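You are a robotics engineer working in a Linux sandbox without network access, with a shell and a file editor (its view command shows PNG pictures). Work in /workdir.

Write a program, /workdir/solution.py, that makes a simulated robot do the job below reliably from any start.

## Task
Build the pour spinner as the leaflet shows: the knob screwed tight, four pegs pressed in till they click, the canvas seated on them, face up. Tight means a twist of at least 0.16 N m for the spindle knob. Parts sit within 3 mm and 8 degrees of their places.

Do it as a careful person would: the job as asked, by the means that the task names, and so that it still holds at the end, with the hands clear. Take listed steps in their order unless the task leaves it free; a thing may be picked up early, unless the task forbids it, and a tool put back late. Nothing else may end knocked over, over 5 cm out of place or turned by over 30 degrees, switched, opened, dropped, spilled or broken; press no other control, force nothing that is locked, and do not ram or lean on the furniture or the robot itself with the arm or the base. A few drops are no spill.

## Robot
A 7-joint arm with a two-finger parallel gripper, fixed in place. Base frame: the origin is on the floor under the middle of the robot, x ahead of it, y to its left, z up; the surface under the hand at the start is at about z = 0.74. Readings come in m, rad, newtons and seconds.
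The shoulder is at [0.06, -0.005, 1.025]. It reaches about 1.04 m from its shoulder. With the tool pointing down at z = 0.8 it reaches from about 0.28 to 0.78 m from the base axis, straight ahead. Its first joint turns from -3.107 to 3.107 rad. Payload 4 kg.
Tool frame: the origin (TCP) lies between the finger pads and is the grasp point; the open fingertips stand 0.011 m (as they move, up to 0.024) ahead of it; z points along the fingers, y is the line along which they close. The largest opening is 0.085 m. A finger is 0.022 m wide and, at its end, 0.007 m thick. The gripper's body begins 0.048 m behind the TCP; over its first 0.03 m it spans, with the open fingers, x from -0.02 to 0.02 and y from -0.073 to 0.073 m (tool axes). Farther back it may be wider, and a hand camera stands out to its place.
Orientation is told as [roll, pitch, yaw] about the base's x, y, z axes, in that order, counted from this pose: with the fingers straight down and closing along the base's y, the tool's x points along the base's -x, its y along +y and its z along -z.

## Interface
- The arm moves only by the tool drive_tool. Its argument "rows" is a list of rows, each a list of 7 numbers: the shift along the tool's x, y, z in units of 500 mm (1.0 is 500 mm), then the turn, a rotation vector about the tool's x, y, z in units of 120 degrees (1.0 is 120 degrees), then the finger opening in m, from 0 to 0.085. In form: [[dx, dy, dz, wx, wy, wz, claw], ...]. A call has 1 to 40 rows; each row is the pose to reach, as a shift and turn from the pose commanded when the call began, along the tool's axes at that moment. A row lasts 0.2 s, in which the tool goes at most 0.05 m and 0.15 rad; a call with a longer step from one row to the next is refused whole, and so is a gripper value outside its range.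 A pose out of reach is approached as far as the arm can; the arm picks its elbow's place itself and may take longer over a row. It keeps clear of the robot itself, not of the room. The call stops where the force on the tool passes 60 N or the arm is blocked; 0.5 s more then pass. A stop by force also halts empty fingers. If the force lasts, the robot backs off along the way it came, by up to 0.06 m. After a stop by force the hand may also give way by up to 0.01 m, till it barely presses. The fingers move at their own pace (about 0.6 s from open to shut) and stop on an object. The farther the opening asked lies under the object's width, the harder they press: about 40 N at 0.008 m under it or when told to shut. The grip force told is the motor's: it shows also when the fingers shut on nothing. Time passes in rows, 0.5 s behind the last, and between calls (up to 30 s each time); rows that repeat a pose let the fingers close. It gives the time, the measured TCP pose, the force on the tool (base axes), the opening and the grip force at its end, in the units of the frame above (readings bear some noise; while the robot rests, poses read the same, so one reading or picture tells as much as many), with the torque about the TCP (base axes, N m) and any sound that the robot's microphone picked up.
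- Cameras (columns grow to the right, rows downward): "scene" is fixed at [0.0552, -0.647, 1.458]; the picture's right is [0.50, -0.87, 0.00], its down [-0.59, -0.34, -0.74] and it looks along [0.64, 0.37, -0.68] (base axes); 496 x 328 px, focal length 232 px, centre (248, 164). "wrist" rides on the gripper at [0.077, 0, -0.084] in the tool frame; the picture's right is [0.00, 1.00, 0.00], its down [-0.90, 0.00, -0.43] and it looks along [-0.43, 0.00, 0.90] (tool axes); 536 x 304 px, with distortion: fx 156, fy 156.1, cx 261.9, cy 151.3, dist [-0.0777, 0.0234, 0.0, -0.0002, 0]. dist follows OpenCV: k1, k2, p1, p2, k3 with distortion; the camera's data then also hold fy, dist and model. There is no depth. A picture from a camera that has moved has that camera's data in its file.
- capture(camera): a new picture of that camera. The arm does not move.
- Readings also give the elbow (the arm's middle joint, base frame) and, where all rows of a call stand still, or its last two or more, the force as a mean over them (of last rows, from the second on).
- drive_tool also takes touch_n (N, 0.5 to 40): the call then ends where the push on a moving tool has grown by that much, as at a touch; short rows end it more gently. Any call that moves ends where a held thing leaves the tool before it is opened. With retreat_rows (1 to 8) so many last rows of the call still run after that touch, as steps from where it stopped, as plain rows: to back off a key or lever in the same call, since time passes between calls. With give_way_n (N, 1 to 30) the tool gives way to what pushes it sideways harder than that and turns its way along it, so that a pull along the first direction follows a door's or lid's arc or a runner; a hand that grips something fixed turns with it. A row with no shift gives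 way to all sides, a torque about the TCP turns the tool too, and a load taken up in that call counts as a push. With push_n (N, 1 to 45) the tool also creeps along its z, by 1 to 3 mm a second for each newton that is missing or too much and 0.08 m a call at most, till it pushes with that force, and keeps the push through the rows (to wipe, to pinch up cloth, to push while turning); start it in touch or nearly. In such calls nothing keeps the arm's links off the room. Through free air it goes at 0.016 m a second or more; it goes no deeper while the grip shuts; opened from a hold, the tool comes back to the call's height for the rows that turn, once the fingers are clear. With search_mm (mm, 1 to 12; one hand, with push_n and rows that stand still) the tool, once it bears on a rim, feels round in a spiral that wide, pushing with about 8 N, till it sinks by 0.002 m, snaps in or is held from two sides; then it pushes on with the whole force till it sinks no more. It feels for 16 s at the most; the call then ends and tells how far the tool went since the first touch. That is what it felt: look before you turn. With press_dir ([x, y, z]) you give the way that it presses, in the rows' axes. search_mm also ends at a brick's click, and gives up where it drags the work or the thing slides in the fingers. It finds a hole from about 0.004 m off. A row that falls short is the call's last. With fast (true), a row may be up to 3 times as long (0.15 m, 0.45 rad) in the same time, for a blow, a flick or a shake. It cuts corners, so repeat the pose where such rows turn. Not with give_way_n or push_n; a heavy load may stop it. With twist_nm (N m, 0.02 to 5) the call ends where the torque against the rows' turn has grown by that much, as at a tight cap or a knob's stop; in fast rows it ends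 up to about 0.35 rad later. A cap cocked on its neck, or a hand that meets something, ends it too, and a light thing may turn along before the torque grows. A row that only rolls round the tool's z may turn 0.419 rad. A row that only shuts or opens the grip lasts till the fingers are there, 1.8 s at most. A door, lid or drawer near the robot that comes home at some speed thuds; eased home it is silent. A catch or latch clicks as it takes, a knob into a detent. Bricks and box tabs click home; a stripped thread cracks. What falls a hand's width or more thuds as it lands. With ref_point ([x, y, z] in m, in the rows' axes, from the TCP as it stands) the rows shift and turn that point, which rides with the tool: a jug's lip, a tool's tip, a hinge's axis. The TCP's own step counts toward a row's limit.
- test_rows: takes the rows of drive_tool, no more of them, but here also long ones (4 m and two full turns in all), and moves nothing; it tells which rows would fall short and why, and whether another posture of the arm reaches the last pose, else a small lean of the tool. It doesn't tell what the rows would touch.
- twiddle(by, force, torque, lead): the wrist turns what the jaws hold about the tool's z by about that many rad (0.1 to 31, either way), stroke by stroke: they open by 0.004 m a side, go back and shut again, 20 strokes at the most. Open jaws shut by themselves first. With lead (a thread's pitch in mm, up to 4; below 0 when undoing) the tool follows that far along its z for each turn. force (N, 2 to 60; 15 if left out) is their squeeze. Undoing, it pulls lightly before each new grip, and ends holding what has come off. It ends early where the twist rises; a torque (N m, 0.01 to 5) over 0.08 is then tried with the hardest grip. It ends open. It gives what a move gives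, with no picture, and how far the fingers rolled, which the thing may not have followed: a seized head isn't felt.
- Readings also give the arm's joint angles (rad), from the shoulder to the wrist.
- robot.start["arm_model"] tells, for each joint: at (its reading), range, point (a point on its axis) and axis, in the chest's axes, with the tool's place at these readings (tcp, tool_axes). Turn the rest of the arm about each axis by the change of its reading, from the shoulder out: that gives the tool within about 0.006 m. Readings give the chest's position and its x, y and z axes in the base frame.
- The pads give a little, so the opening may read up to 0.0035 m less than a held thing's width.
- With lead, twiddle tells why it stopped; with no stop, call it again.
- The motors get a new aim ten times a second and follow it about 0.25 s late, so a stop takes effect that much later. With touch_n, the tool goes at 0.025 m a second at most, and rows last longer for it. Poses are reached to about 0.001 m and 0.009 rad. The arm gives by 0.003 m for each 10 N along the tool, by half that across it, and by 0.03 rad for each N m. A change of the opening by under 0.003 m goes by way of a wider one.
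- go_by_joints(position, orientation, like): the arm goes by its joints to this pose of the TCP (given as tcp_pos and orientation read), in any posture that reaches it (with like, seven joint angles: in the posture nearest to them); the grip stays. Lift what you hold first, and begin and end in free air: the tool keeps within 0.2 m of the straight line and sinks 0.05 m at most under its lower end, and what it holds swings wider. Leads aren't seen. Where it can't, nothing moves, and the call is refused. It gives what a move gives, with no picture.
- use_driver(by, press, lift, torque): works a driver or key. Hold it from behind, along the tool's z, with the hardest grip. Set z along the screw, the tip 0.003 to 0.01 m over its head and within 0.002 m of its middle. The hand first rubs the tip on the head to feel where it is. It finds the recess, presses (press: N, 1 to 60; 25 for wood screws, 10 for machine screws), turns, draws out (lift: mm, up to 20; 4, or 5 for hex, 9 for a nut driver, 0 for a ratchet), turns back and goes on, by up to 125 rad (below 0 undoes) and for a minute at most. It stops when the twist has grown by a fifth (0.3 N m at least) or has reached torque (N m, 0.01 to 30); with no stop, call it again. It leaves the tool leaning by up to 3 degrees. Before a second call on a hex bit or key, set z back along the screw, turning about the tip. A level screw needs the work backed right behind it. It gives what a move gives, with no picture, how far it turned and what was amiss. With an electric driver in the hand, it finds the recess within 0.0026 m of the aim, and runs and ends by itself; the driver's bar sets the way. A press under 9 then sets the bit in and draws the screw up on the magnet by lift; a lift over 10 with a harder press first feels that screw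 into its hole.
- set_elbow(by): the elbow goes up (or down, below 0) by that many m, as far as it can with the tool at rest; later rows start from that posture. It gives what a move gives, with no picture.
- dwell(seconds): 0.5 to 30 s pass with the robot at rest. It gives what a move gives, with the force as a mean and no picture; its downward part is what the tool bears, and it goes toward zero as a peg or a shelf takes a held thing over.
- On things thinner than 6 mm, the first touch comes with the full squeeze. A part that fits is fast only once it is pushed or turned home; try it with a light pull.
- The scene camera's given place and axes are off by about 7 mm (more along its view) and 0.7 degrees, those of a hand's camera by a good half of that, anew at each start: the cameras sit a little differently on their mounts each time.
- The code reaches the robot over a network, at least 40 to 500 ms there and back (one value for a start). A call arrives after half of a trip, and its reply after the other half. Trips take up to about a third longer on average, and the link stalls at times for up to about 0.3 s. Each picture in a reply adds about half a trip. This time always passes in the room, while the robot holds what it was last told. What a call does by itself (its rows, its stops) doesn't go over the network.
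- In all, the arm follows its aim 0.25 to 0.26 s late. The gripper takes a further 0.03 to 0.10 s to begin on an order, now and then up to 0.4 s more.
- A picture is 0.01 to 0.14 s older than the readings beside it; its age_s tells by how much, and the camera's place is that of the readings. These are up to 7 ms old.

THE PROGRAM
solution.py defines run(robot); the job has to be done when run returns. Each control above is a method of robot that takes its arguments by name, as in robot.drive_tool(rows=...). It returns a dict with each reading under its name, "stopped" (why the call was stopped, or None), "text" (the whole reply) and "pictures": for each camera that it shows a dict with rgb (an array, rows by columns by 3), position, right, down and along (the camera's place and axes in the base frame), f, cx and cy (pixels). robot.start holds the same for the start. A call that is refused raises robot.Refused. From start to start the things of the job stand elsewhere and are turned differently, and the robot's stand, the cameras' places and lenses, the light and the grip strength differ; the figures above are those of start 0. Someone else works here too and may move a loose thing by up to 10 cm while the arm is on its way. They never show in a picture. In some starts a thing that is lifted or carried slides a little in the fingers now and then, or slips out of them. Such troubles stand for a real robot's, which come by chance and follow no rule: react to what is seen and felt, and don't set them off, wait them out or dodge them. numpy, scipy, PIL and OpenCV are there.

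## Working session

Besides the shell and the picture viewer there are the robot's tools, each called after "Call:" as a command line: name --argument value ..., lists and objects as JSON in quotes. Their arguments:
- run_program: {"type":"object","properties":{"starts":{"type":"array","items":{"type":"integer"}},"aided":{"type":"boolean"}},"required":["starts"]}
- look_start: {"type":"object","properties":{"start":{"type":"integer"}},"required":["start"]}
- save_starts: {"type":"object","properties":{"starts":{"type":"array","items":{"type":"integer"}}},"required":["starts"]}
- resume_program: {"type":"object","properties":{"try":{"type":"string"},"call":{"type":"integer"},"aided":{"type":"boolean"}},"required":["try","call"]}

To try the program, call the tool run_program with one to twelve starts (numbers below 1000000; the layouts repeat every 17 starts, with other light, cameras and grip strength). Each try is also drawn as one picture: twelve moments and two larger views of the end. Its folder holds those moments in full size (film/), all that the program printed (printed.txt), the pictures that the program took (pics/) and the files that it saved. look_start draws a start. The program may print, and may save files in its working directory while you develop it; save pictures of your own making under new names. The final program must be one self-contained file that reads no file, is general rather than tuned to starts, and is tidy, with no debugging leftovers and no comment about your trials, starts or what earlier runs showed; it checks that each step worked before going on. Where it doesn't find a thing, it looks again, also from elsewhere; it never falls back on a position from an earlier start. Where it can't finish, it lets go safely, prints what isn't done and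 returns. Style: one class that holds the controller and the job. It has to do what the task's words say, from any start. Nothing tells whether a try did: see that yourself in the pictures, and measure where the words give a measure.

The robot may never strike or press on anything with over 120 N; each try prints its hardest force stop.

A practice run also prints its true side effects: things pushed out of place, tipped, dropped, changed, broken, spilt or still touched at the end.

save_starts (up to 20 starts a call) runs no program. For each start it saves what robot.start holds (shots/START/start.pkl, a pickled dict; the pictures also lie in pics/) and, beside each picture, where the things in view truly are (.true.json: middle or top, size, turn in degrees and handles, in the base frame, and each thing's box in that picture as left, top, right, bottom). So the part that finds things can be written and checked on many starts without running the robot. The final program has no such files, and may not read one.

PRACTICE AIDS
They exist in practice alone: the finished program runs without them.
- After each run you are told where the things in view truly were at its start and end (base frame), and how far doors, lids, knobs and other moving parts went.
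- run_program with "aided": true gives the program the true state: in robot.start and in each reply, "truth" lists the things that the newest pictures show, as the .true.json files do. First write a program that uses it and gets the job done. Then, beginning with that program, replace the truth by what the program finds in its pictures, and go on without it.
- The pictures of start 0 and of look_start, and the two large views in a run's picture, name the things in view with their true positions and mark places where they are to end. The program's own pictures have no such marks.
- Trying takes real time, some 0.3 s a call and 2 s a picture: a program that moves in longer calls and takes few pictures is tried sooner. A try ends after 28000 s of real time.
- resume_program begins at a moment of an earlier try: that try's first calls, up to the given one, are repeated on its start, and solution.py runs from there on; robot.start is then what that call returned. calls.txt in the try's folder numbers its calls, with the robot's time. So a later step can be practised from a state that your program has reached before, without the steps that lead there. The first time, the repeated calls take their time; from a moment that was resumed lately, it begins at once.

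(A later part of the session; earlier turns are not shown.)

```bash
cd /workdir && cat src/g_ctrl.py
```

```text
# ---------------------------------------------------------------- the robot and its job

STACK = ("bearing", "hub", "blue arm", "orange arm", "collar", "knob")
SEATS = {"bearing": 0.030, "hub": 0.041, "blue arm": 0.055, "orange arm": 0.055, "collar": 0.069, "knob": 0.0795}
ARMS = STACK[2:4]
PEGS = ("peg 1", "peg 2", "peg 3", "peg 4")
SPINDLE_TIP, ARM_TOP, PIN, CANVAS_SEAT, REST_TOP = 0.090, 0.069, 0.009, 0.105, 0.04
THREAD_MM, KNOB_TORQUE, LEAST_SCREWING = 1.25, 0.24, 22.0
SAFE_HEIGHT, SEEN_HIGH, TIGHT = TABLE + 0.28, 0.0045, 0.0005
TOOL_AXES = np.diag([-1.0, 1.0, -1.0])
# Places to look from: ahead of and left of the tray, height, twist, lean and its bearing.
SURVEY = ((-0.10, 0.22, 0.21, 2.2, 0.3, -1.57), (-0.05, 0.15, 0.20, 1.2, 0.3, 3.14),
          (-0.22, 0.38, 0.22, 0, 0, 0), (-0.02, 0.38, 0.23, 0, 0.55, 0), (-0.02, 0.15, 0.23, 0, 0.5, 0),
          (-0.22, 0.12, 0.22, -0.5, 0, 0), (-0.08, -0.02, 0.21, -1.6, 0.25, 1.57),
          (-0.22, -0.12, 0.22, -0.6, 0, 0), (-0.04, -0.12, 0.23, 0, 0.45, 0),
          (-0.06, -0.27, 0.23, 0, 0.5, -0.5), (-0.24, -0.29, 0.22, -0.2, 0.1, -1.57))


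class SpinnerBuilder:
    """Drives the arm and builds the spinner. A step that cannot be done raises RuntimeError."""

    def __init__(self, robot):
        self.robot = robot
        self.clicks = 0
        self.note(robot.start)
        self.aim = self.tool.copy()
        self.claw = OPEN
        chest = frame(robot.start["chest position"], np.array(robot.start["chest axes"]).T)
        joints = np.array(robot.start["arm_model"]["point"])
        self.shoulder = carry(chest, [*joints[0, :2], joints[1, 2]])
        self.mount = np.eye(4)
        self.grey = None
        self.things = {}
        self.last_seen = {}
        self.tried = []
        self.handled = set()
        self.held = None
        self.done = []
        self.clouds = {}

    # ------------------------------------------------------------ moving

    def note(self, reply):
        self.reply = reply
        axes = Rotation.from_euler("xyz", reply["orientation"]).as_matrix() @ TOOL_AXES
        self.tool = frame(reply["tcp_pos"], axes)
        self.width = reply["grip_width"]
        self.roll = reply["joint angles"][6]
        self.clicks += any(sound in str(reply.get("heard")) for sound in ("snap", "click"))
        return reply

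    def rows(self, poses):
        moves = [inverse(self.aim) @ pose for pose in poses]
        return [[*(move[:3, 3] / 0.5).tolist(), *(rotvec_of(move) / np.radians(120)).tolist(), self.claw]
                for move in moves]

    def drive(self, poses, **options):
        """Follows the poses; True if the last one was reached without a stop."""
        for leg in portions(poses, 20):
            reply = self.note(self.robot.drive_tool(rows=self.rows(leg), **options))
            if "row's line" in (reply["stopped"] or ""):
                way = unit((leg[-1] - self.aim)[:3, 3])
                self.aim = shifted(self.aim, way * (way @ (self.tool - self.aim)[:3, 3]))
                return False
            loaded = length(reply["ft_force"]) > 3
            fell_short = length((self.tool - leg[-1])[:3, 3]) > 0.01 and not loaded
            if reply["stopped"] or fell_short or "out of reach" in reply["text"] or "push_n" in options:
                self.aim = self.tool.copy()
                return False
            self.aim = leg[-1] if loaded else between(leg[-1], self.tool, 0.5)
        return True

    def move(self, goal, pace=0.045, **options):
        return self.drive(steps(self.aim, goal, pace), **options)

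    def settle(self, goal, point=(0, 0, 0), tolerance=0.0006, pace=0.045):
        """Moves until a point that rides with the tool is truly where the goal has it."""
        for _ in range(4):
            self.move(goal, pace)
            miss = carry(self.tool, point) - carry(goal, point)
            if length(miss * (1, 1, 0.5)) < tolerance:
                break

    def touch(self, goal, force):
        """Moves gently toward the goal; True if something was met on the way."""
        return not self.move(goal, 0.002, touch_n=force)

    def feel_in(self, force):
        """Bears down and feels round for the hole; True if the held thing sank or is held from two sides."""
        self.drive([self.aim] * 2, push_n=force, search_mm=3, press_dir=(self.aim[:3, :3].T @ -UP).tolist())
        self.check_hold()
        return "sank" in (self.reply["stopped"] or "")

    def rise(self, by, pace=0.02):
        self.move(self.within_reach(shifted(self.aim, max(0.0, by) * UP)), pace)

    def set_claw(self, opening):
        self.claw = float(np.clip(opening, 0, OPEN))
        self.drive([self.aim])

    def within_reach(self, tool):
        """The pose, moved toward the shoulder or away from it as far as the arm needs."""
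        inward = unit((self.shoulder - backed(tool, WRIST_TO_TCP)[:3, 3]) * (1, 1, 0))
        for _ in range(60):
            stretch = posture(self.shoulder, tool)[0]
            if LEAST_STRETCH < stretch < FULL_STRETCH - 0.004:
                break
            tool = shifted(tool, 0.005 * np.sign(stretch - 0.5) * inward)
        return tool

    def room(self, tool, opening, ignore=(), load=None, cap=0.03):
        """The least gap between the hand, with what it holds, and the things and table."""
        key = round(opening, 3)
        if key not in self.clouds:
            self.clouds[key] = hand_cloud(key)
        pads, rest = (carry(tool, points) for points in self.clouds[key])
        cloud = np.r_[pads, rest] if load is None else np.r_[pads, rest, carry(tool, load)]
        gap = min(cap, rest[:, 2].min() - TABLE)
        for name, thing in self.things.items():
            if name not in ignore:
                local = carry(inverse(thing.pose), cloud)
                near = local[np.abs(local).max(1) < thing.body.size + cap]
                gap = min(gap, distance_to(thing.body, near).min(initial=cap))
        return gap

    def route(self, goal, level, inward, long_way):
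        """Up to a level, across (drawn toward the robot by `inward`) and down to the goal."""
        ends = [self.within_reach(shifted(pose, (level - pose[2, 3]) * UP
                                          + inward * unit((self.shoulder - pose[:3, 3]) * (1, 1, 0))))
                for pose in (self.aim, goal)]
        return joined([self.aim, ends[0], *map(self.within_reach, steps(*ends, 0.04, long_way)), goal])

    def fly(self, goal, opening=None):
        """Goes to a pose in free air by the lowest route that keeps clear of everything."""
        load = None if self.held is None else carry(self.held.pose, self.held.thing.body.points[::3])
        if opening is not None and self.held is None:
            self.claw = opening
        width = max(self.claw, self.width)
        wanted = min(0.02, 0.9 * self.room(self.aim, width, load=load), 0.9 * self.room(goal, width, load=load))
        rolls = [np.unwrap([self.roll] + [posture(self.shoulder, pose)[2] for pose in steps(self.aim, goal, 0.1, way)])
                 for way in (False, True)]
        near_level = max(tilt_of(-self.aim), tilt_of(-goal)) > 0.9
        long_way = abs(rolls[1][-1]) < abs(rolls[0][-1]) - 1 and abs(self.reply["joint angles"][4]) < np.pi / 2
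        lowest, best = max(self.aim[2, 3], goal[2, 3]), (-np.inf, [])
        for rise, inward in ((0, 0), (0.03, 0), (0.06, 0), (0.1, 0), (0.06, 0.08), (0.15, 0), (0.15, 0.1), (0.22, 0.15)):
            poses = self.route(goal, lowest + rise, inward, long_way)
            gap = min((self.room(pose, width, load=load) for pose in poses), default=np.inf)
            best = max(best, (gap, poses), key=lambda entry: entry[0])
            if gap >= wanted:
                break
        start, poses = self.aim, best[1]
        if not all(self.drive_elbow_up(leg) for leg in portions(poses, 4 if near_level else 20)):
            self.check_hold()
            reached = int(np.argmin([np.abs(pose - self.aim).sum() for pose in poses]))
            self.drive(joined([self.aim, *poses[:reached][::-1], start]))
            if not (self.by_joints(goal) and self.move(goal)):
                raise RuntimeError("the arm could not get to its next place")
        self.check_hold()

    def by_joints(self, goal):
        """Rises and goes, high over the goal, into the usual posture (elbow up, wrist bent forward) if it can."""
        self.rise(SAFE_HEIGHT - self.aim[2, 3], 0.04)
        goal = self.within_reach(shifted(goal, max(0.0, SAFE_HEIGHT - goal[2, 3]) * UP))
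        angles = Rotation.from_matrix(goal[:3, :3] @ TOOL_AXES).as_euler("xyz")
        outward = bearing_of(backed(goal, WRIST_TO_TCP)[:3, 3] - self.shoulder)
        like = [outward, 0.6, 0.0, 1.3, 0.0, *posture(self.shoulder, goal)[1:]]
        try:
            self.note(self.robot.go_by_joints(position=goal[:3, 3].tolist(), orientation=angles.tolist(), like=like))
        except self.robot.Refused:
            return False
        self.aim = self.tool.copy()
        return True

    def drive_elbow_up(self, poses):
        """Follows the poses, then raises the elbow, which swings down when the wrist is nearly straight."""
        reached = self.drive(poses)
        if self.reply["elbow"][2] < self.shoulder[2] + 0.05:
            self.note(self.robot.set_elbow(by=0.2))
        return reached

    def unwind(self):
        """Goes back to the usual posture if the upper arm or the forearm has rolled aside."""
        if max(abs(self.reply["joint angles"][joint]) for joint in (2, 4)) > 0.6:
            spot = self.things["tray"].pose[:3, 3] - (0.15, 0, 0)
            self.by_joints(frame(spot, hand(bearing_of(spot - self.shoulder))))

    # ------------------------------------------------------------ looking

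    def look(self):
        picture = self.robot.capture(camera="wrist")["pictures"]["wrist"]
        return mounted(make_view(picture, self.tool, self.width), self.mount)

    def look_over(self):
        """A picture to search in: it knows where the fitted parts and the other pegs are."""
        view = self.look()
        if self.done and length((self.tool - self.things["tray"].pose)[:2, 3]) < 0.2:
            self.find_spindle(view)
            if "blue arm" in self.done:
                self.find_rotor(view)
        view.known = [(thing.body, thing.pose) for name, thing in self.things.items() if name in (*self.done, *PEGS)]
        return view

    def view_pose(self, point, distance, aside=0.0):
        """A tool pose that has the point in the open part of the picture."""
        outward = bearing_of(point - self.shoulder)
        options = [frame(point - axes @ (0.03, 0, distance), axes) for axes in
                   (hand(outward + aside + twist, lean, outward) for lean in np.arange(0, 1.05, 0.15)
                    for twist in (0, -0.7, 0.7))]
        return min(options, key=lambda tool: min(strain(self.shoulder, tool), 50) + tilt_of(-tool)
                   + 20 * above(self.room(tool, OPEN), 0.025, 0))

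    def sweep(self):
        """Pictures of the whole work area."""
        tray, side, views = self.things["tray"].pose[:3, 3], np.sign(self.roll), []
        for ahead, left, height, twist, lean, toward in SURVEY:
            axes = hand(twist * side, lean, toward * side) if abs(twist) > 0.4 else hand(twist, lean, toward)
            self.fly(self.within_reach(frame(tray + (ahead, left, height), axes)), OPEN)
            views.append(self.look_over())
        return views

    def work_area(self):
        x, y = self.things["tray"].pose[:2, 3]
        return x - 0.38, x + 0.36, y - 0.54, y + 0.62

    def survey(self):
        """Finds the tray, calibrates the hand's camera on the table's specks and finds everything else."""
        views = [make_view(self.robot.start["pictures"]["wrist"], self.tool, self.width)]
        for y in (0.0, -0.35, 0.3, None):
            tray = find_tray(views[-1:], (0.25, 1.0, -0.8, 0.6))
            if tray is not None or y is None:
                break
            self.fly(frame((0.5, y, TABLE + 0.28), hand(0, 0.3, 0)), OPEN)
            views.append(self.look())
        if tray is None:
            raise RuntimeError("the spinner's base is nowhere to be seen")
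        self.things["tray"] = Record(body=SHAPES["tray"], pose=tray)
        views += self.sweep()
        area = self.work_area()
        for search in (14, 3):
            tracks = speck_tracks(views, area, tray[:3, 3], search)
            if len(tracks) >= 30:
                self.mount = solve_mount(views, tracks)
                views = [mounted(view, self.mount) for view in views]
        self.things["tray"].pose = fit(nearest_views(views, tray[:3, 3], 7), SHAPES["tray"], tray,
                                       (0.01, 0.01, 0, 0, 0, 0), reaches=(8, 6, 4, 2, 1.5, 1.5)).pose
        level = overhead(views, area, TABLE, 0.01)
        self.grey = np.median(level.colour[level.cover > 0.2], 0)
        leaflet = find_leaflet(views, tray[:3, 3])
        if leaflet is not None:
            self.things["leaflet"] = Record(body=slab(0.33, 0.44, 0.15), pose=leaflet @ frame((0, 0, -0.143)))
        for index, pose in enumerate(find_bottles(views, area, self.grey)):
            self.things[f"bottle {index}"] = Record(body=SHAPES["bottle"], pose=pose)
        for names in [("canvas",), ("rack",)] + [(name,) for name in STACK] + [PEGS]:
            for name, thing in zip(names, self.spot(names[0], views, area, len(names))):
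                self.things[name] = thing
        if "canvas" in self.things:
            canvas = self.things["canvas"].pose
            rest = upright(canvas[:3, 3] - REST_TOP * UP, wrap(bearing_of(canvas[:3, 0]), np.pi / 2))
            self.things["rest"] = Record(body=SHAPES["rest"], pose=rest)

    def floors(self, name):
        """What a thing may be lying on: each floor's height, and the thing that bears it."""
        if name == "canvas":
            return [(REST_TOP, None)] + [(CANVAS_SEAT + 0.005, "tray")] * (name in self.handled)
        floors = [(0.0, None), (TRAY_FLOOR, "tray")]
        if name in self.handled:
            arms = [arm for arm in ARMS if arm in self.done]
            floors += [(0.016, "rack"), (REST_TOP + 0.016, "canvas")] + [(ARM_TOP, arm) for arm in arms]
            floors += [(SEATS[name], "tray")] if name in STACK else [(ARM_TOP - 0.005, arm) for arm in arms]
        return [(height, base) for height, base in floors if base is None or base in self.things]

    def vacant(self, name, height, base, grid):
        """The points of a level grid at which a thing on that floor may be."""
        in_tray = np.linalg.norm((grid - self.things["tray"].pose[:3, 3])[..., :2], axis=2) < TRAY_RADIUS
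        if base in (None, "tray"):
            free = in_tray == (base == "tray")
        else:
            below = carry(inverse(self.things[base].pose), grid) * (1, 1, 0) + 0.01 * UP
            free = distance_to(self.things[base].body, below) < 0
        for other, thing in self.things.items():
            if other != name and (height <= TRAY_FLOOR or name in PEGS):
                local = carry(inverse(thing.pose), grid)
                near = np.abs(local).max(2) < thing.body.size + 0.01
                free[near] &= distance_to(thing.body, local[near]) > 0.003
        return free

    def spot(self, name, views, area, count=1):
        """What the pictures show of one kind of thing within an area; places tried in vain count for less."""
        looks, found = [LOOKS["peg"], LOOKS["lying peg"]] if name in PEGS else [LOOKS[name]], []
        for (height, base), look in product(self.floors(name), looks):
            part = area
            if base is not None:
                x, y = self.things[base].pose[:2, 3]
                part = max(area[0], x - 0.14), min(area[1], x + 0.14), max(area[2], y - 0.14), min(area[3], y + 0.14)
            if min(part[1] - part[0], part[3] - part[2]) > 0.03:
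                shown = [blanked(view, TABLE + height + 0.01) for view in views]
                found += candidates(shown, look, part, TABLE + height, self.grey, count + 2,
                                    partial(self.vacant, name, height, base))
        for thing in found:
            thing.score -= 0.04 * sum(length(middle_of(thing) - place) < 0.01 for place in self.tried)
        apart = []
        twins = [thing for other, thing in self.things.items() if other != name and {other, name} <= set(PEGS)]
        for thing in sorted(found, key=lambda thing: -thing.score):
            if all(length(middle_of(thing) - middle_of(other)) > 0.02 for other in apart + twins):
                apart.append(thing)
        return [self.in_rack(thing, views) for thing in apart[:count]]

    def in_rack(self, thing, views):
        """Measures anew a peg that stands in the rack, whose holes hold it above the table."""
        rack = self.things.get("rack")
        if rack is not None and thing.look is LOOKS["peg"]:
            foot = np.array([*thing.pose[:2, 3], TABLE + 0.016 - PIN])
            if distance_to(rack.body, carry(inverse(rack.pose), foot)) < 0:
                thing.pose = fit(nearest_views(views, foot, 5) or views, thing.body, upright(foot),
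                                 (0.003, 0.003, 0, 0, 0, 0)).pose
        return thing

    def search(self, name):
        """Looks for a thing around where it was last seen, then from elsewhere, then everywhere."""
        if name in self.things:
            self.last_seen[name] = middle_of(self.things.pop(name))
            self.tried.append(self.last_seen[name])
        views = []
        if name in self.last_seen:
            x, y = self.last_seen[name][:2]
            for aside, sure in ((0.0, None), (1.8, 0.55), (-1.8, 0.46)):
                self.fly(self.view_pose(np.array([x, y, TABLE]), 0.2, aside), OPEN)
                views.append(self.look_over())
                for thing in self.spot(name, views, (x - 0.22, x + 0.22, y - 0.22, y + 0.22)) if sure else ():
                    if thing.score > sure:
                        self.things[name] = thing
                        return
        for thing in self.spot(name, views + self.sweep(), self.work_area()):
            self.things[name] = thing
            return
        raise RuntimeError(f"the {name} is nowhere to be seen")

    def confirm(self, name, view):
        """Corrects a thing's place from a near picture; False if it is not where it was thought to be."""
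        thing = self.things[name]
        others = [(other.body, other.pose) for key, other in self.things.items()
                  if key != name and length((other.pose - thing.pose)[:3, 3]) < 0.15]
        result = fit([view], thing.body, thing.pose, (0.003, 0.003, 0, 0, 0, 0.05 * (len(thing.look.yaws) > 1)), others)
        tinted = face_tint([view], thing.look, result.pose, self.grey) > 0.3
        there = result.seen > 25 and result.support > (0.37 if tinted else 0.45)
        if there:
            thing.pose = result.pose
        return there

    def find_spindle(self, view):
        """Measures the tray anew, which may have been pushed; returns the foot of its spindle."""
        tray = self.things["tray"]
        result = fit([view], tray.body, tray.pose, (0.002, 0.002, 0, 0, 0, 0), reaches=(3, 2, 1.5, 1.5))
        if result.support < 0.35:
            x, y = tray.pose[:2, 3]
            result.pose = find_tray([view], (x - 0.28, x + 0.28, y - 0.28, y + 0.28))
        if result.pose is not None:
            shift = (result.pose - tray.pose)[:3, 3]
            for name in ["tray"] + self.done:
                self.things[name].pose = shifted(self.things[name].pose, shift)
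        return tray.pose[:3, 3]
```

```bash
cd /workdir && cat src/h_job.py
```

```text
    def find_rotor(self, view):
        """Measures how the arms are turned on the spindle, and moves the seated pegs along."""
        arms = [name for name in ARMS if name in self.done]
        last = self.things["blue arm"].pose
        others = [(self.things[name].body, self.things[name].pose) for name in self.done[4:]]
        if self.held is not None:
            others.append((self.held.thing.body, self.held_pose()))

        def tint(pose):
            return np.mean([face_tint([view], LOOKS[name], pose @ upright((0, 0, 0), index * np.pi / 2), self.grey)
                            for index, name in enumerate(arms)])

        def fitted(yaw):
            return fit([view], SHAPES["rotor" if len(arms) == 2 else "blue arm"], upright(last[:3, 3], yaw),
                       (0.0002, 0.0002, 0.0005, 0.015, 0.015, 0.08), others, (6, 4, 3, 2, 1.5, 1.5))

        result = fitted(bearing_of(last[:3, 0]))
        if result.support < 0.6:
            yaws = bearing_of(last[:3, 0]) + np.radians(range(-90, 90, 2))
            tints = np.array([tint(upright(last[:3, 3], yaw)) for yaw in yaws])
            likely = np.angle(np.exp(2j * yaws[tints >= 0.9 * tints.max()]).sum()) / 2
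            other = fitted(yaws[45] + wrap(likely - yaws[45], np.pi))
            result = max(result, other, key=lambda entry: entry.support)
        found = result.support > 0.35 and tint(result.pose) > 0.2
        for name in self.done[2:] if found else ():
            self.things[name].pose = result.pose @ inverse(last) @ self.things[name].pose
        return found

    def inspect_rotor(self):
        """Looks at the spindle and its arms from above, from several sides if need be."""
        for aside in (0.0, 0.8, -0.8):
            self.fly(self.view_pose(self.things["tray"].pose[:3, 3] + ARM_TOP * UP, 0.12, aside), OPEN)
            view = self.look()
            self.find_spindle(view)
            if self.find_rotor(view):
                return
        raise RuntimeError("the arms are not to be seen on the spindle")

    # ------------------------------------------------------------ handling

    def held_pose(self):
        return self.tool @ self.held.pose

    def over_tray(self, pose):
        return length((pose - self.things["tray"].pose)[:2, 3]) < TRAY_RADIUS

    def check_hold(self):
        """Notices that the held thing has left the fingers."""
        if self.held is not None and self.width < self.held.width - 0.005:
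            name = self.held.name
            self.last_seen[name], self.held = self.held_pose()[:3, 3], None
            raise RuntimeError(f"the {name} slipped out of the fingers")

    def check_in_hand(self, view):
        """Measures how the held thing sits in the fingers, where it may have slid down or tipped."""
        held, before = self.held, self.held_pose()
        pivot = carry(inverse(held.pose), (0, 0, tip_ahead(held.width) - 0.008))
        level = unit(np.cross(self.tool[:3, 1], UP))
        axes = np.array([level, self.tool[:3, 1], np.cross(level, self.tool[:3, 1])]).T
        tipping = 0.1 if held.name.endswith("arm") else 0.04 if held.name in PEGS else 0.01
        tight, loose = (fit([view], held.thing.body, before, (aside, 0.0005, 0.004, 0.005, tipping, 0.005),
                            reaches=(6, 4, 3, 2, 1.5, 1.5), about=pivot, axes=axes) for aside in (0.0002, 0.004))
        result = loose if loose.support > tight.support + 0.1 else tight
        if result.support > 0.3:
            trust = 1.0 if length((result.pose - before)[:3, 3]) > 0.0025 else 0.5
            after = turned(before, trust * rotvec_of(result.pose @ inverse(before)))
            held.pose = inverse(self.tool) @ shifted(after, trust * (result.pose - before)[:3, 3])

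    def best_place(self, in_hand, width, places, rise):
        """Of the (cost, pose) places for a thing held like this, the easiest: its cost and pose."""
        rated = []
        for cost, place in places:
            tool = place @ inverse(in_hand)
            rated.append((cost + strain(self.shoulder, tool) + strain(self.shoulder, shifted(tool, rise * UP)), place))
        for cost, place in sorted(rated, key=lambda entry: entry[0]):
            if cost == np.inf:
                break
            beneath = ("tray",) + STACK[:2] if self.over_tray(place) else ()
            if self.room(place @ inverse(in_hand), width + 0.01, beneath, cap=0.01) > (TIGHT if beneath else 0.004):
                return cost, place
        return np.inf, None

    def place_for(self, places, rise):
        """The easiest of the places for the held thing."""
        place = self.best_place(self.held.pose, self.held.width, places, rise)[1]
        if place is None:
            raise RuntimeError(f"the {self.held.name} cannot reach its place as it is held")
        return place

    def choose_grip(self, name, places, rise, margin):
        """The easiest grip with a margin of room, if any, and whether it also serves to set the thing in a place."""
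        thing, rated = self.things[name], []
        for grip in grips_for(thing):
            grip.poses = (grip.tool, grip.entry, backed(grip.entry, 0.03), backed(grip.entry, 0.06),
                          shifted(grip.tool, 0.035 * UP))
            grip.cost += max(strain(self.shoulder, grip.poses[k]) for k in (0, 3, 4))
            rated += [grip] if grip.cost < np.inf else []
        direct, indirect, tried = (np.inf, None), (np.inf, None), 0
        for grip in sorted(rated, key=lambda grip: grip.cost):
            if grip.cost > min(direct[0], indirect[0] + 6) or tried > 60:
                break
            gap = self.room(grip.tool, grip.width, (name,), cap=0.012)
            for pose in grip.poses:
                gap = min(gap, self.room(pose, grip.opening, (name,), cap=0.012)) if gap > margin else gap
            if gap > margin:
                tried += 1
                cost = grip.cost + 2 * above(gap, 0.008, 0.001)
                onward = self.best_place(inverse(grip.tool) @ grip.carried @ thing.pose, grip.width, places, rise)[0]
                onward += np.inf if name == "knob" and tilt_of(-grip.tool) > 0.02 or grip.askew else 0
                direct = min(direct, (cost + onward, grip), key=lambda entry: entry[0])
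                indirect = min(indirect, (cost, grip), key=lambda entry: entry[0])
        return direct[1] or indirect[1], direct[1] is not None

    def pick(self, name, places, rise):
        """Takes a thing up so that it can go to one of the places, setting it down between if need be."""
        misses, margin = 0, 0.003
        for attempt in range(14):
            if name not in self.things:
                self.search(name)
            thing = self.things[name]
            planned, is_lying = thing.pose, thing.look is LOOKS["lying peg"]
            goals = self.resting_places(name, thing) if is_lying else places()
            grip, direct = self.choose_grip(name, goals, rise, margin if self.over_tray(planned) else TIGHT)
            if grip is None or misses == 2:
                misses, margin = 0, margin if self.make_room(name) and attempt < 5 else TIGHT
                self.search(name)
                continue
            if name == "canvas":
                self.fly(self.view_pose(carry(planned, (-0.02, 0.02, 0.016)), 0.11), OPEN)
            else:
                self.fly(backed(grip.entry, 0.06), grip.opening)
            if not self.confirm(name, self.look()):
                self.search(name)
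            elif not self.grasp(name, grip, thing.pose @ inverse(planned)):
                misses += 1
            elif direct and not is_lying:
                return
            else:
                self.put_down()
        raise RuntimeError(f"the {name} could not be taken up")

    def make_room(self, name):
        """Turns the arms away from a thing under them, or draws a lying peg into the open; False if neither helps."""
        thing = self.things[name]
        if "blue arm" in self.done and name != "canvas" and self.over_tray(thing.pose):
            self.inspect_rotor()
            spot = carry(inverse(self.things["blue arm"].pose), middle_of(thing))
            by = wrap(bearing_of(spot) - np.pi / 4, np.pi / 2)
            if abs(by) > 0.2:
                self.turn_rotor(by)
                return True
        drag = self.choose_drag(name) if thing.look is LOOKS["lying peg"] else None
        if drag is not None:
            self.drag(*drag)
        return drag is not None

    def turn_rotor(self, by):
        """Turns the arms on the spindle, with one of them loose between the fingers."""
        rotor = self.things["blue arm"].pose
        angles = np.arange(0, 4, 1 if "orange arm" in self.done else 2) * np.pi / 2
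        forks = [rotor @ frame(0.042 * heading(angle) + (0.003 + tip_ahead(0.027)) * UP, hand(angle + way))
                 for angle in angles for way in (0, np.pi)]
        arc = min(([turned(fork, share * by * UP, rotor[:3, 3]) for share in np.linspace(0, 1, 12)] for fork in forks),
                  key=lambda poses: strain(self.shoulder, poses[0]) + strain(self.shoulder, poses[-1]))
        self.fly(shifted(arc[0], 0.06 * UP), 0.027)
        self.settle(shifted(arc[0], 0.02 * UP))
        if not self.touch(arc[0], 4):
            self.drive(arc[1:], touch_n=6)
        self.rise(0.06)
        self.inspect_rotor()

    def choose_drag(self, name):
        """How to bear on a lying peg, and the shift after which the open fingers best fit round it."""
        peg, yielding = self.things[name], [name] + [part for part in self.done if part in PEGS or "arm" in part]
        around = frame(middle_of(peg) + (tip_ahead(0.034) - 0.002) * UP, hand(bearing_of(peg.pose[:3, 2])))
        drags, options = list(drags_for(peg)), []
        ways = {bearing: 0.035 * heading(bearing) for drag in drags for bearing in drag.bearings}
        costs = {bearing: 8 * way @ peg.pose[:3, 3] - 400 * self.room(shifted(around, way), 0.034, yielding)
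                 for bearing, way in ways.items()}
        for drag in drags:
            poses = [backed(drag.tool, by) for by in (0, 0.02, 0.04)]
            drag.cost += max(strain(self.shoulder, pose) for pose in poses)
            if drag.cost < np.inf and all(self.room(pose, drag.width, (name,), cap=0.003) > 0.001 for pose in poses):
                options += [(drag.cost + costs[bearing], drag, ways[bearing]) for bearing in drag.bearings]
        for _, drag, way in sorted(options, key=lambda option: option[0]):
            if all(self.room(shifted(drag.tool, k / 4 * way), drag.width, yielding, cap=0.003) > 0.001
                   for k in range(1, 5)):
                return drag, way
        return None

    def drag(self, drag, way):
        """Bears on a lying peg with the fingertips and draws it into the open."""
        self.fly(backed(drag.tool, 0.04), drag.width)
        self.settle(backed(drag.tool, 0.012))
        self.move(shifted(drag.tool, 0.003 * UP))
        if self.touch(shifted(drag.tool, -0.005 * UP), 2):
            self.move(shifted(self.aim, way), 0.004, push_n=4, press_dir=(self.aim[:3, :3].T @ -UP).tolist())
        self.rise(0.004)
        self.move(backed(self.aim, 0.04), 0.02)

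    def grasp(self, name, grip, correction):
        """Closes the fingers on a thing and lifts it; False if it was not between them."""
        thing, entry, tool = self.things[name], correction @ grip.entry, correction @ grip.tool
        if name == "canvas":
            self.fly(backed(entry, 0.05), grip.opening)
        self.settle(backed(entry, 0.025))
        if not self.touch(entry, 4) or length((self.tool - entry)[:3, 3]) < 0.002:
            self.settle(tool, tolerance=0.001, pace=0.01)
            self.set_claw(0)
            if -0.005 < self.width - grip.width < max(0.003, 0.15 * grip.width):
                in_hand = inverse(self.tool) @ correction @ grip.carried @ inverse(correction) @ thing.pose
                in_hand = in_hand if name == "canvas" else squared(thing, in_hand)
                self.held = Record(name=name, thing=self.things.pop(name), pose=in_hand, width=self.width)
                self.handled.add(name)
                self.lift_clear()
                return True
            self.set_claw(grip.opening)
            self.move(entry, 0.01)
        self.move(backed(self.aim, 0.05), 0.02)
        return False

    def lift_clear(self):
        """Lifts the held thing straight up, and off the spindle if it is on it."""
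        pose = self.held_pose()
        on_spindle = length((pose - self.things["tray"].pose)[:2, 3]) < 0.01
        self.rise(TABLE + SPINDLE_TIP + 0.015 - pose[2, 3] if on_spindle and self.held.name in STACK else 0.04)
        self.check_hold()

    def let_go(self, pose):
        """Opens the fingers on a thing that now rests at the pose, and draws back."""
        held, self.held = self.held, None
        held.thing.pose, held.thing.floor = pose, pose[2, 3]
        self.things[held.name] = held.thing
        self.set_claw(held.width + (0.012 if held.name in STACK else 0.02))
        self.move(self.within_reach(backed(self.aim, 0.05)), 0.02)

    def resting_places(self, name, thing):
        """The (cost, pose) places on the freest spots of the table for a thing, upright if it can be.

        A lying peg may also be laid down again, turned so that a slanting grip can then stand it up.
        """
        tray = self.things["tray"].pose[:3, 3]
        grid = level_grid((tray[0] - 0.27, tray[0] - 0.04, tray[1] - 0.1, tray[1] + 0.45), TABLE, 0.03).reshape(-1, 3)
        gaps = np.min([distance_to(other.body, carry(inverse(other.pose), grid + 0.008 * UP))
                       for other in self.things.values() if other is not thing], axis=0)
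        costs = 8 * above(gaps - (0.09 if name in ARMS else 0.03), 0.07, 0.0) + np.linalg.norm(grid - tray, axis=1)
        spots = [(costs[k], grid[k], yaw) for k in np.argsort(costs)[:8] for yaw in np.arange(12) * np.pi / 6]
        places = [(cost, upright(spot, yaw)) for cost, spot, yaw in spots]
        if thing.look is LOOKS["lying peg"]:
            for cost, spot, yaw in spots:
                slanting = frame(spot + 0.025 * UP, hand(yaw, -0.6, yaw))
                cost += min(strain(self.shoulder, slanting), 4) + 4 * (self.room(slanting, 0.032, (name,)) < 0.005)
                places.append((cost + 3, lying(spot, yaw)))
        return places

    def put_down(self):
        """Sets the held thing on a free spot of the table."""
        held = self.held
        place = self.place_for(self.resting_places(held.name, held.thing), 0.04)
        self.fly(shifted(place, 0.02 * UP) @ inverse(held.pose))
        self.check_in_hand(self.look())
        tool = place @ inverse(held.pose)
        self.move(shifted(tool, 0.01 * UP))
        self.touch(shifted(tool, -0.008 * UP), 2)
        self.check_hold()
        if held.name in PEGS:
            held.thing.look = LOOKS["peg" if tilt_of(place) < 0.5 else "lying peg"]
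        self.let_go(shifted(place, (self.held_pose() - place)[:3, 3] * (1, 1, 0)))
        held.thing.floor = TABLE

    # ------------------------------------------------------------ the job

    def seats(self, name):
        """The (cost, pose) places that a part may take on the spindle."""
        tray = self.things["tray"].pose
        spot = tray[:3, 3] + SEATS[name] * UP
        if name == "orange arm":
            yaw = bearing_of(self.things["blue arm"].pose[:3, 0])
            return [(0, upright(spot, yaw + way * np.pi / 2)) for way in (-1, 1)]
        yaws = np.arange(24) * np.pi / 12
        return [(3 * abs(np.cos(yaw)) * (name == "blue arm"), upright(spot, yaw)) for yaw in yaws]

    def thread_on(self, name):
        """Lowers the held part over the spindle, to its seat or the knob to its thread; returns the seat."""
        held, rise = self.held, SPINDLE_TIP - SEATS[name]
        seat = self.place_for(self.seats(name), rise + 0.015)
        allowed = rise - 0.0015 if name == "knob" else 0.003
        for _ in range(4):
            self.fly(shifted(seat, (rise + 0.015) * UP) @ inverse(held.pose))
            view = self.look()
            self.check_in_hand(view)
            self.find_spindle(view)
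            if name == "orange arm":
                self.find_rotor(view)
            seat = min((place for _, place in self.seats(name)),
                       key=lambda place: length(rotvec_of(inverse(place) @ seat)))
            tool = seat @ inverse(held.pose)
            self.settle(shifted(tool, (rise + 0.005) * UP), held.pose[:3, 3])
            self.touch(shifted(tool, -0.005 * UP), 5)
            self.check_hold()
            for tries_left in (3, 2, 1, 0):
                if (self.held_pose() - seat)[2, 3] < allowed:
                    return seat
                if tries_left and self.feel_in(6) and name == "knob":
                    return seat
            if self.held_pose()[2, 3] < TABLE + SPINDLE_TIP - 0.015:
                held.pose = inverse(self.tool) @ frame([*seat[:2, 3], self.held_pose()[2, 3]], self.held_pose()[:3, :3])
            self.lift_clear()
        raise RuntimeError(f"the {name} did not go onto the spindle")

    def height_on_spindle(self, name, view):
        """How far a part on the spindle stands above its seat; None if it is not to be seen there."""
        thing = self.things[name]
        start = frame(self.things["tray"].pose[:3, 3] + SEATS[name] * UP, thing.pose[:3, :3])
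        spins = 0.08 * name.endswith("arm")
        fits = [fit([view], thing.body, shifted(start, z * UP), (0.0003, 0.0003, 0.003, spins / 4, spins, spins),
                    [(SHAPES["tray"], self.things["tray"].pose)], axes=start[:3, :3]) for z in (0, 0.007, 0.014)]
        best = max(fits, key=lambda result: result.support - 5 * (result.pose - start)[2, 3])
        if best.support < 0.3 or face_tint([view], thing.look, best.pose, self.grey) < 0.25:
            return None
        height = (best.pose - start)[2, 3]
        thing.pose = best.pose if height > SEEN_HIGH else upright(start[:3, 3], bearing_of(best.pose[:3, 0]))
        thing.floor = thing.pose[2, 3]
        return height

    def stack(self, name):
        """Takes one part and seats it on the spindle."""
        self.pick(name, partial(self.seats, name), SPINDLE_TIP - SEATS[name] + 0.015)
        seat = self.thread_on(name)
        if name == "knob":
            self.tighten(seat)
        else:
            self.let_go(seat)
        for aside in (0.0, 1.2):
            self.fly(self.view_pose(seat[:3, 3], 0.085, aside), OPEN)
            view = self.look()
            self.find_spindle(view)
            height = self.height_on_spindle(name, view)
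            if height is not None and (height < SEEN_HIGH or name == "knob"):
                return
        raise RuntimeError(f"the {name} is not down on the spindle")

    def twist_knob(self, by):
        """One run of turns along the thread; returns how far the fingers rolled and why they stopped."""
        reply = self.note(self.robot.twiddle(by=by, force=15, torque=KNOB_TORQUE * (1 if by > 0 else 2),
                                             lead=float(np.sign(by)) * THREAD_MM))
        self.aim, self.claw = self.tool.copy(), self.width
        return abs(reply["fingers rolled"]), reply["stopped"] or ""

    def tighten(self, seat):
        """Screws the knob down until the twist rises to its torque; undoes it if that comes too soon."""
        total, why = 0.0, ""
        while total < 3 * LEAST_SCREWING and "torque asked for" not in why:
            rolled, why = self.twist_knob(25)
            total += max(rolled, 5)
        if "torque asked for" in why and total < LEAST_SCREWING:
            self.twist_knob(-min(total + 6, 31))
            self.set_claw(0)
            self.lift_clear()
            raise RuntimeError("the knob jammed on its thread")
        self.let_go(seat)
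        if "torque asked for" not in why:
            raise RuntimeError("the knob did not come tight")

    def holes(self):
        """The (cost, pose) places for a peg in the arms' empty holes."""
        rotor, places = self.things["blue arm"].pose, []
        seated = [self.things[name].pose[:3, 3] for name in self.done if name in PEGS]
        for angle in np.arange(4) * np.pi / 2:
            hole = carry(rotor, PEG_RADIUS * heading(angle) + (0.014 - PIN) * UP)
            if all(length(hole - peg) > 0.03 for peg in seated):
                places += [(0, upright(hole, yaw)) for yaw in np.arange(18) * np.pi / 9]
        return places

    def press_peg(self, name):
        """Takes one peg and presses it into an empty hole until it clicks."""
        self.pick(name, self.holes, PIN + 0.015)
        held = self.held
        seat = self.place_for(self.holes(), PIN + 0.015)
        for force, aside in ((15, 0), (18, 0), (20, 0.002), (20, -0.002)):
            self.fly(shifted(seat, (PIN + 0.012) * UP) @ inverse(held.pose))
            view = self.look()
            self.check_in_hand(view)
            spindle = self.find_spindle(view)
            if not self.find_rotor(view):
                self.inspect_rotor()
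            hole = min((place[:3, 3] for _, place in self.holes()), key=lambda spot: length(spot - seat[:3, 3]))
            seat = frame(hole, seat[:3, :3])
            tool = shifted(seat, aside * unit(np.cross(UP, hole - spindle))) @ inverse(held.pose)
            if length((tool - self.tool)[:2, 3]) > 0.01:
                self.fly(shifted(tool, (PIN + 0.012) * UP))
            self.settle(shifted(tool, (PIN + 0.003) * UP), held.pose[:3, 3], 0.0004)
            clicks = self.clicks
            if self.touch(shifted(tool, -0.002 * UP), 2):
                self.feel_in(force)
            if self.clicks > clicks:
                self.let_go(seat)
                return
            self.rise(0.02)
            self.check_hold()
        raise RuntimeError(f"the {name} did not go into its hole")

    def canvas_seats(self):
        """The (cost, pose) places of the canvas: its diagonals lie along the arms."""
        centre = self.things["tray"].pose[:3, 3] + CANVAS_SEAT * UP
        yaw = bearing_of(self.things["blue arm"].pose[:3, 0]) + np.pi / 4
        return [(0, upright(centre, yaw + k * np.pi / 2)) for k in range(4)]

    def lay_canvas(self, name):
        """Takes the canvas by a corner, lowers its frame over the pegs and sees that it is down."""
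        if self.held is None and not self.canvas_on_pegs():
            self.inspect_rotor()
            self.pick(name, self.canvas_seats, 0.03)
        if self.held is not None:
            self.lower_canvas()
        correction, was_down = np.zeros(3), False
        for nudges in range(6):
            off, down = self.measure_canvas()
            if down and length(off) < (0.0015 if nudges < 3 else 0.0022):
                return
            correction, was_down = correction - 0.7 * off * was_down, down
            self.nudge_canvas(off, correction)
        raise RuntimeError("the canvas is not down in the middle of the pegs")

    def canvas_on_pegs(self):
        return "canvas" in self.things and self.things["canvas"].pose[2, 3] > TABLE + ARM_TOP

    def lower_canvas(self):
        """Feels for the place where the frame passes the pegs' nubs, and lets go there."""
        in_hand = self.held.pose
        seat = self.place_for(self.canvas_seats(), 0.03)
        self.fly(shifted(seat, 0.03 * UP) @ inverse(in_hand))
        around = [0.0035 * heading(angle) for angle in np.arange(6) * np.pi / 3]
        for offset in [np.zeros(3)] + around + [np.zeros(3)]:
            tool = shifted(seat, offset) @ inverse(in_hand)
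            self.move(shifted(self.aim, (tool[2, 3] + 0.014 - self.aim[2, 3]) * UP), 0.01)
            self.settle(shifted(tool, 0.014 * UP), in_hand[:3, 3], 0.0008)
            self.touch(tool, 2.5)
            self.check_hold()
            if (self.held_pose() - seat)[2, 3] < 0.002:
                break
        self.let_go(seat)

    def measure_canvas(self):
        """How far the canvas lies off the spindle's axis, and whether it is level on the pegs' flanges."""
        canvas = self.things["canvas"]
        centre = self.things["tray"].pose[:3, 3] + CANVAS_SEAT * UP
        self.fly(self.view_pose(centre + 0.016 * UP, 0.1), OPEN)
        view = self.look()
        centre = self.find_spindle(view) + CANVAS_SEAT * UP
        yaw = bearing_of(canvas.pose[:3, 0])
        starts = [upright(centre, yaw), upright(centre + 0.008 * UP, yaw), canvas.pose]
        starts += [upright(centre + 0.005 * UP + 0.008 * heading(yaw + k * np.pi / 2), yaw) for k in range(4)]
        best = max((fit([view], canvas.body, start, (0.005, 0.005, 0.005, 0.05, 0.05, 0.05),
                        reaches=(12, 8, 5, 3, 2, 1.5, 1.5)) for start in starts), key=lambda result: result.support)
        if best.support < 0.45:
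            self.last_seen["canvas"] = self.things.pop("canvas").pose[:3, 3]
            raise RuntimeError("the canvas is not to be seen on the pegs")
        canvas.pose, off = best.pose, best.pose[:3, 3] - centre
        return off * (1, 1, 0), off[2] < 0.003 and tilt_of(best.pose) < 0.03

    def nudge_canvas(self, off, correction):
        """Pushes the canvas toward the middle, with the shut fingers on the edges that stand out."""
        self.unwind()
        centre = self.things["tray"].pose[:3, 3] + CANVAS_SEAT * UP
        yaw = bearing_of(self.things["canvas"].pose[:3, 0])
        for side in (heading(yaw + k * np.pi / 2) for k in range(4)):
            if side @ off < 0.4 * length(off):
                continue
            tips = centre + (0.075 + 0.011 + side @ correction) * side + 0.002 * UP
            options = [hand(bearing_of(way * side), lean, bearing_of(tips - self.shoulder))
                       for way in (1, -1) for lean in (0, 0.15, 0.3)]
            tool = min((backed(frame(tips, axes), tip_ahead(0)) for axes in options),
                       key=lambda tool: min(strain(self.shoulder, tool), 50) + tilt_of(-tool))
            clear = shifted(tool, (side @ off + 0.012) * side)
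            self.fly(shifted(clear, 0.04 * UP), 0.0)
            if not self.touch(clear, 3):
                self.settle(clear)
                self.touch(tool, 2)
            self.move(clear, 0.01)
            self.rise(0.04)

    def assemble(self):
        """Fits the parts in the leaflet's order, trying each several times."""
        stages = [((name,), self.stack) for name in STACK] + [(PEGS, self.press_peg), (("canvas",), self.lay_canvas)]
        for names, step in stages:
            failures = {name: 0 for name in names if name not in self.done}
            while failures:
                name = min(failures, key=lambda name: (failures[name] // 2, name not in self.handled,
                                                       name not in self.things))
                try:
                    if self.held is None:
                        self.unwind()
                    elif name != "canvas":
                        kept = self.held.name
                        self.put_down()
                        self.search(kept)
                    step(name)
                except RuntimeError as trouble:
                    failures[name] += 1
                    if failures[name] == 5:
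                        raise
                    print(f"{trouble}; trying again")
                else:
                    self.done.append(name)
                    del failures[name]

    def leave(self):
        """Sets down whatever is still held, and takes the hand clear."""
        try:
            if self.held is not None:
                self.put_down()
        except RuntimeError:
            if self.held is not None:
                self.touch(shifted(self.aim, (TABLE - 0.01 - self.held_pose()[2, 3]) * UP), 3)
                self.let_go(self.held_pose())
        self.rise(0.08)

    def build(self):
        try:
            self.survey()
            self.assemble()
        except (RuntimeError, self.robot.Refused) as trouble:
            print(f"Stopped: {trouble}")
        self.leave()
        missing = [name for name in STACK + PEGS + ("canvas",) if name not in self.done]
        print(f"Not fitted: {', '.join(missing)}" if missing else "The pour spinner is built.")


def run(robot):
    SpinnerBuilder(robot).build()
```

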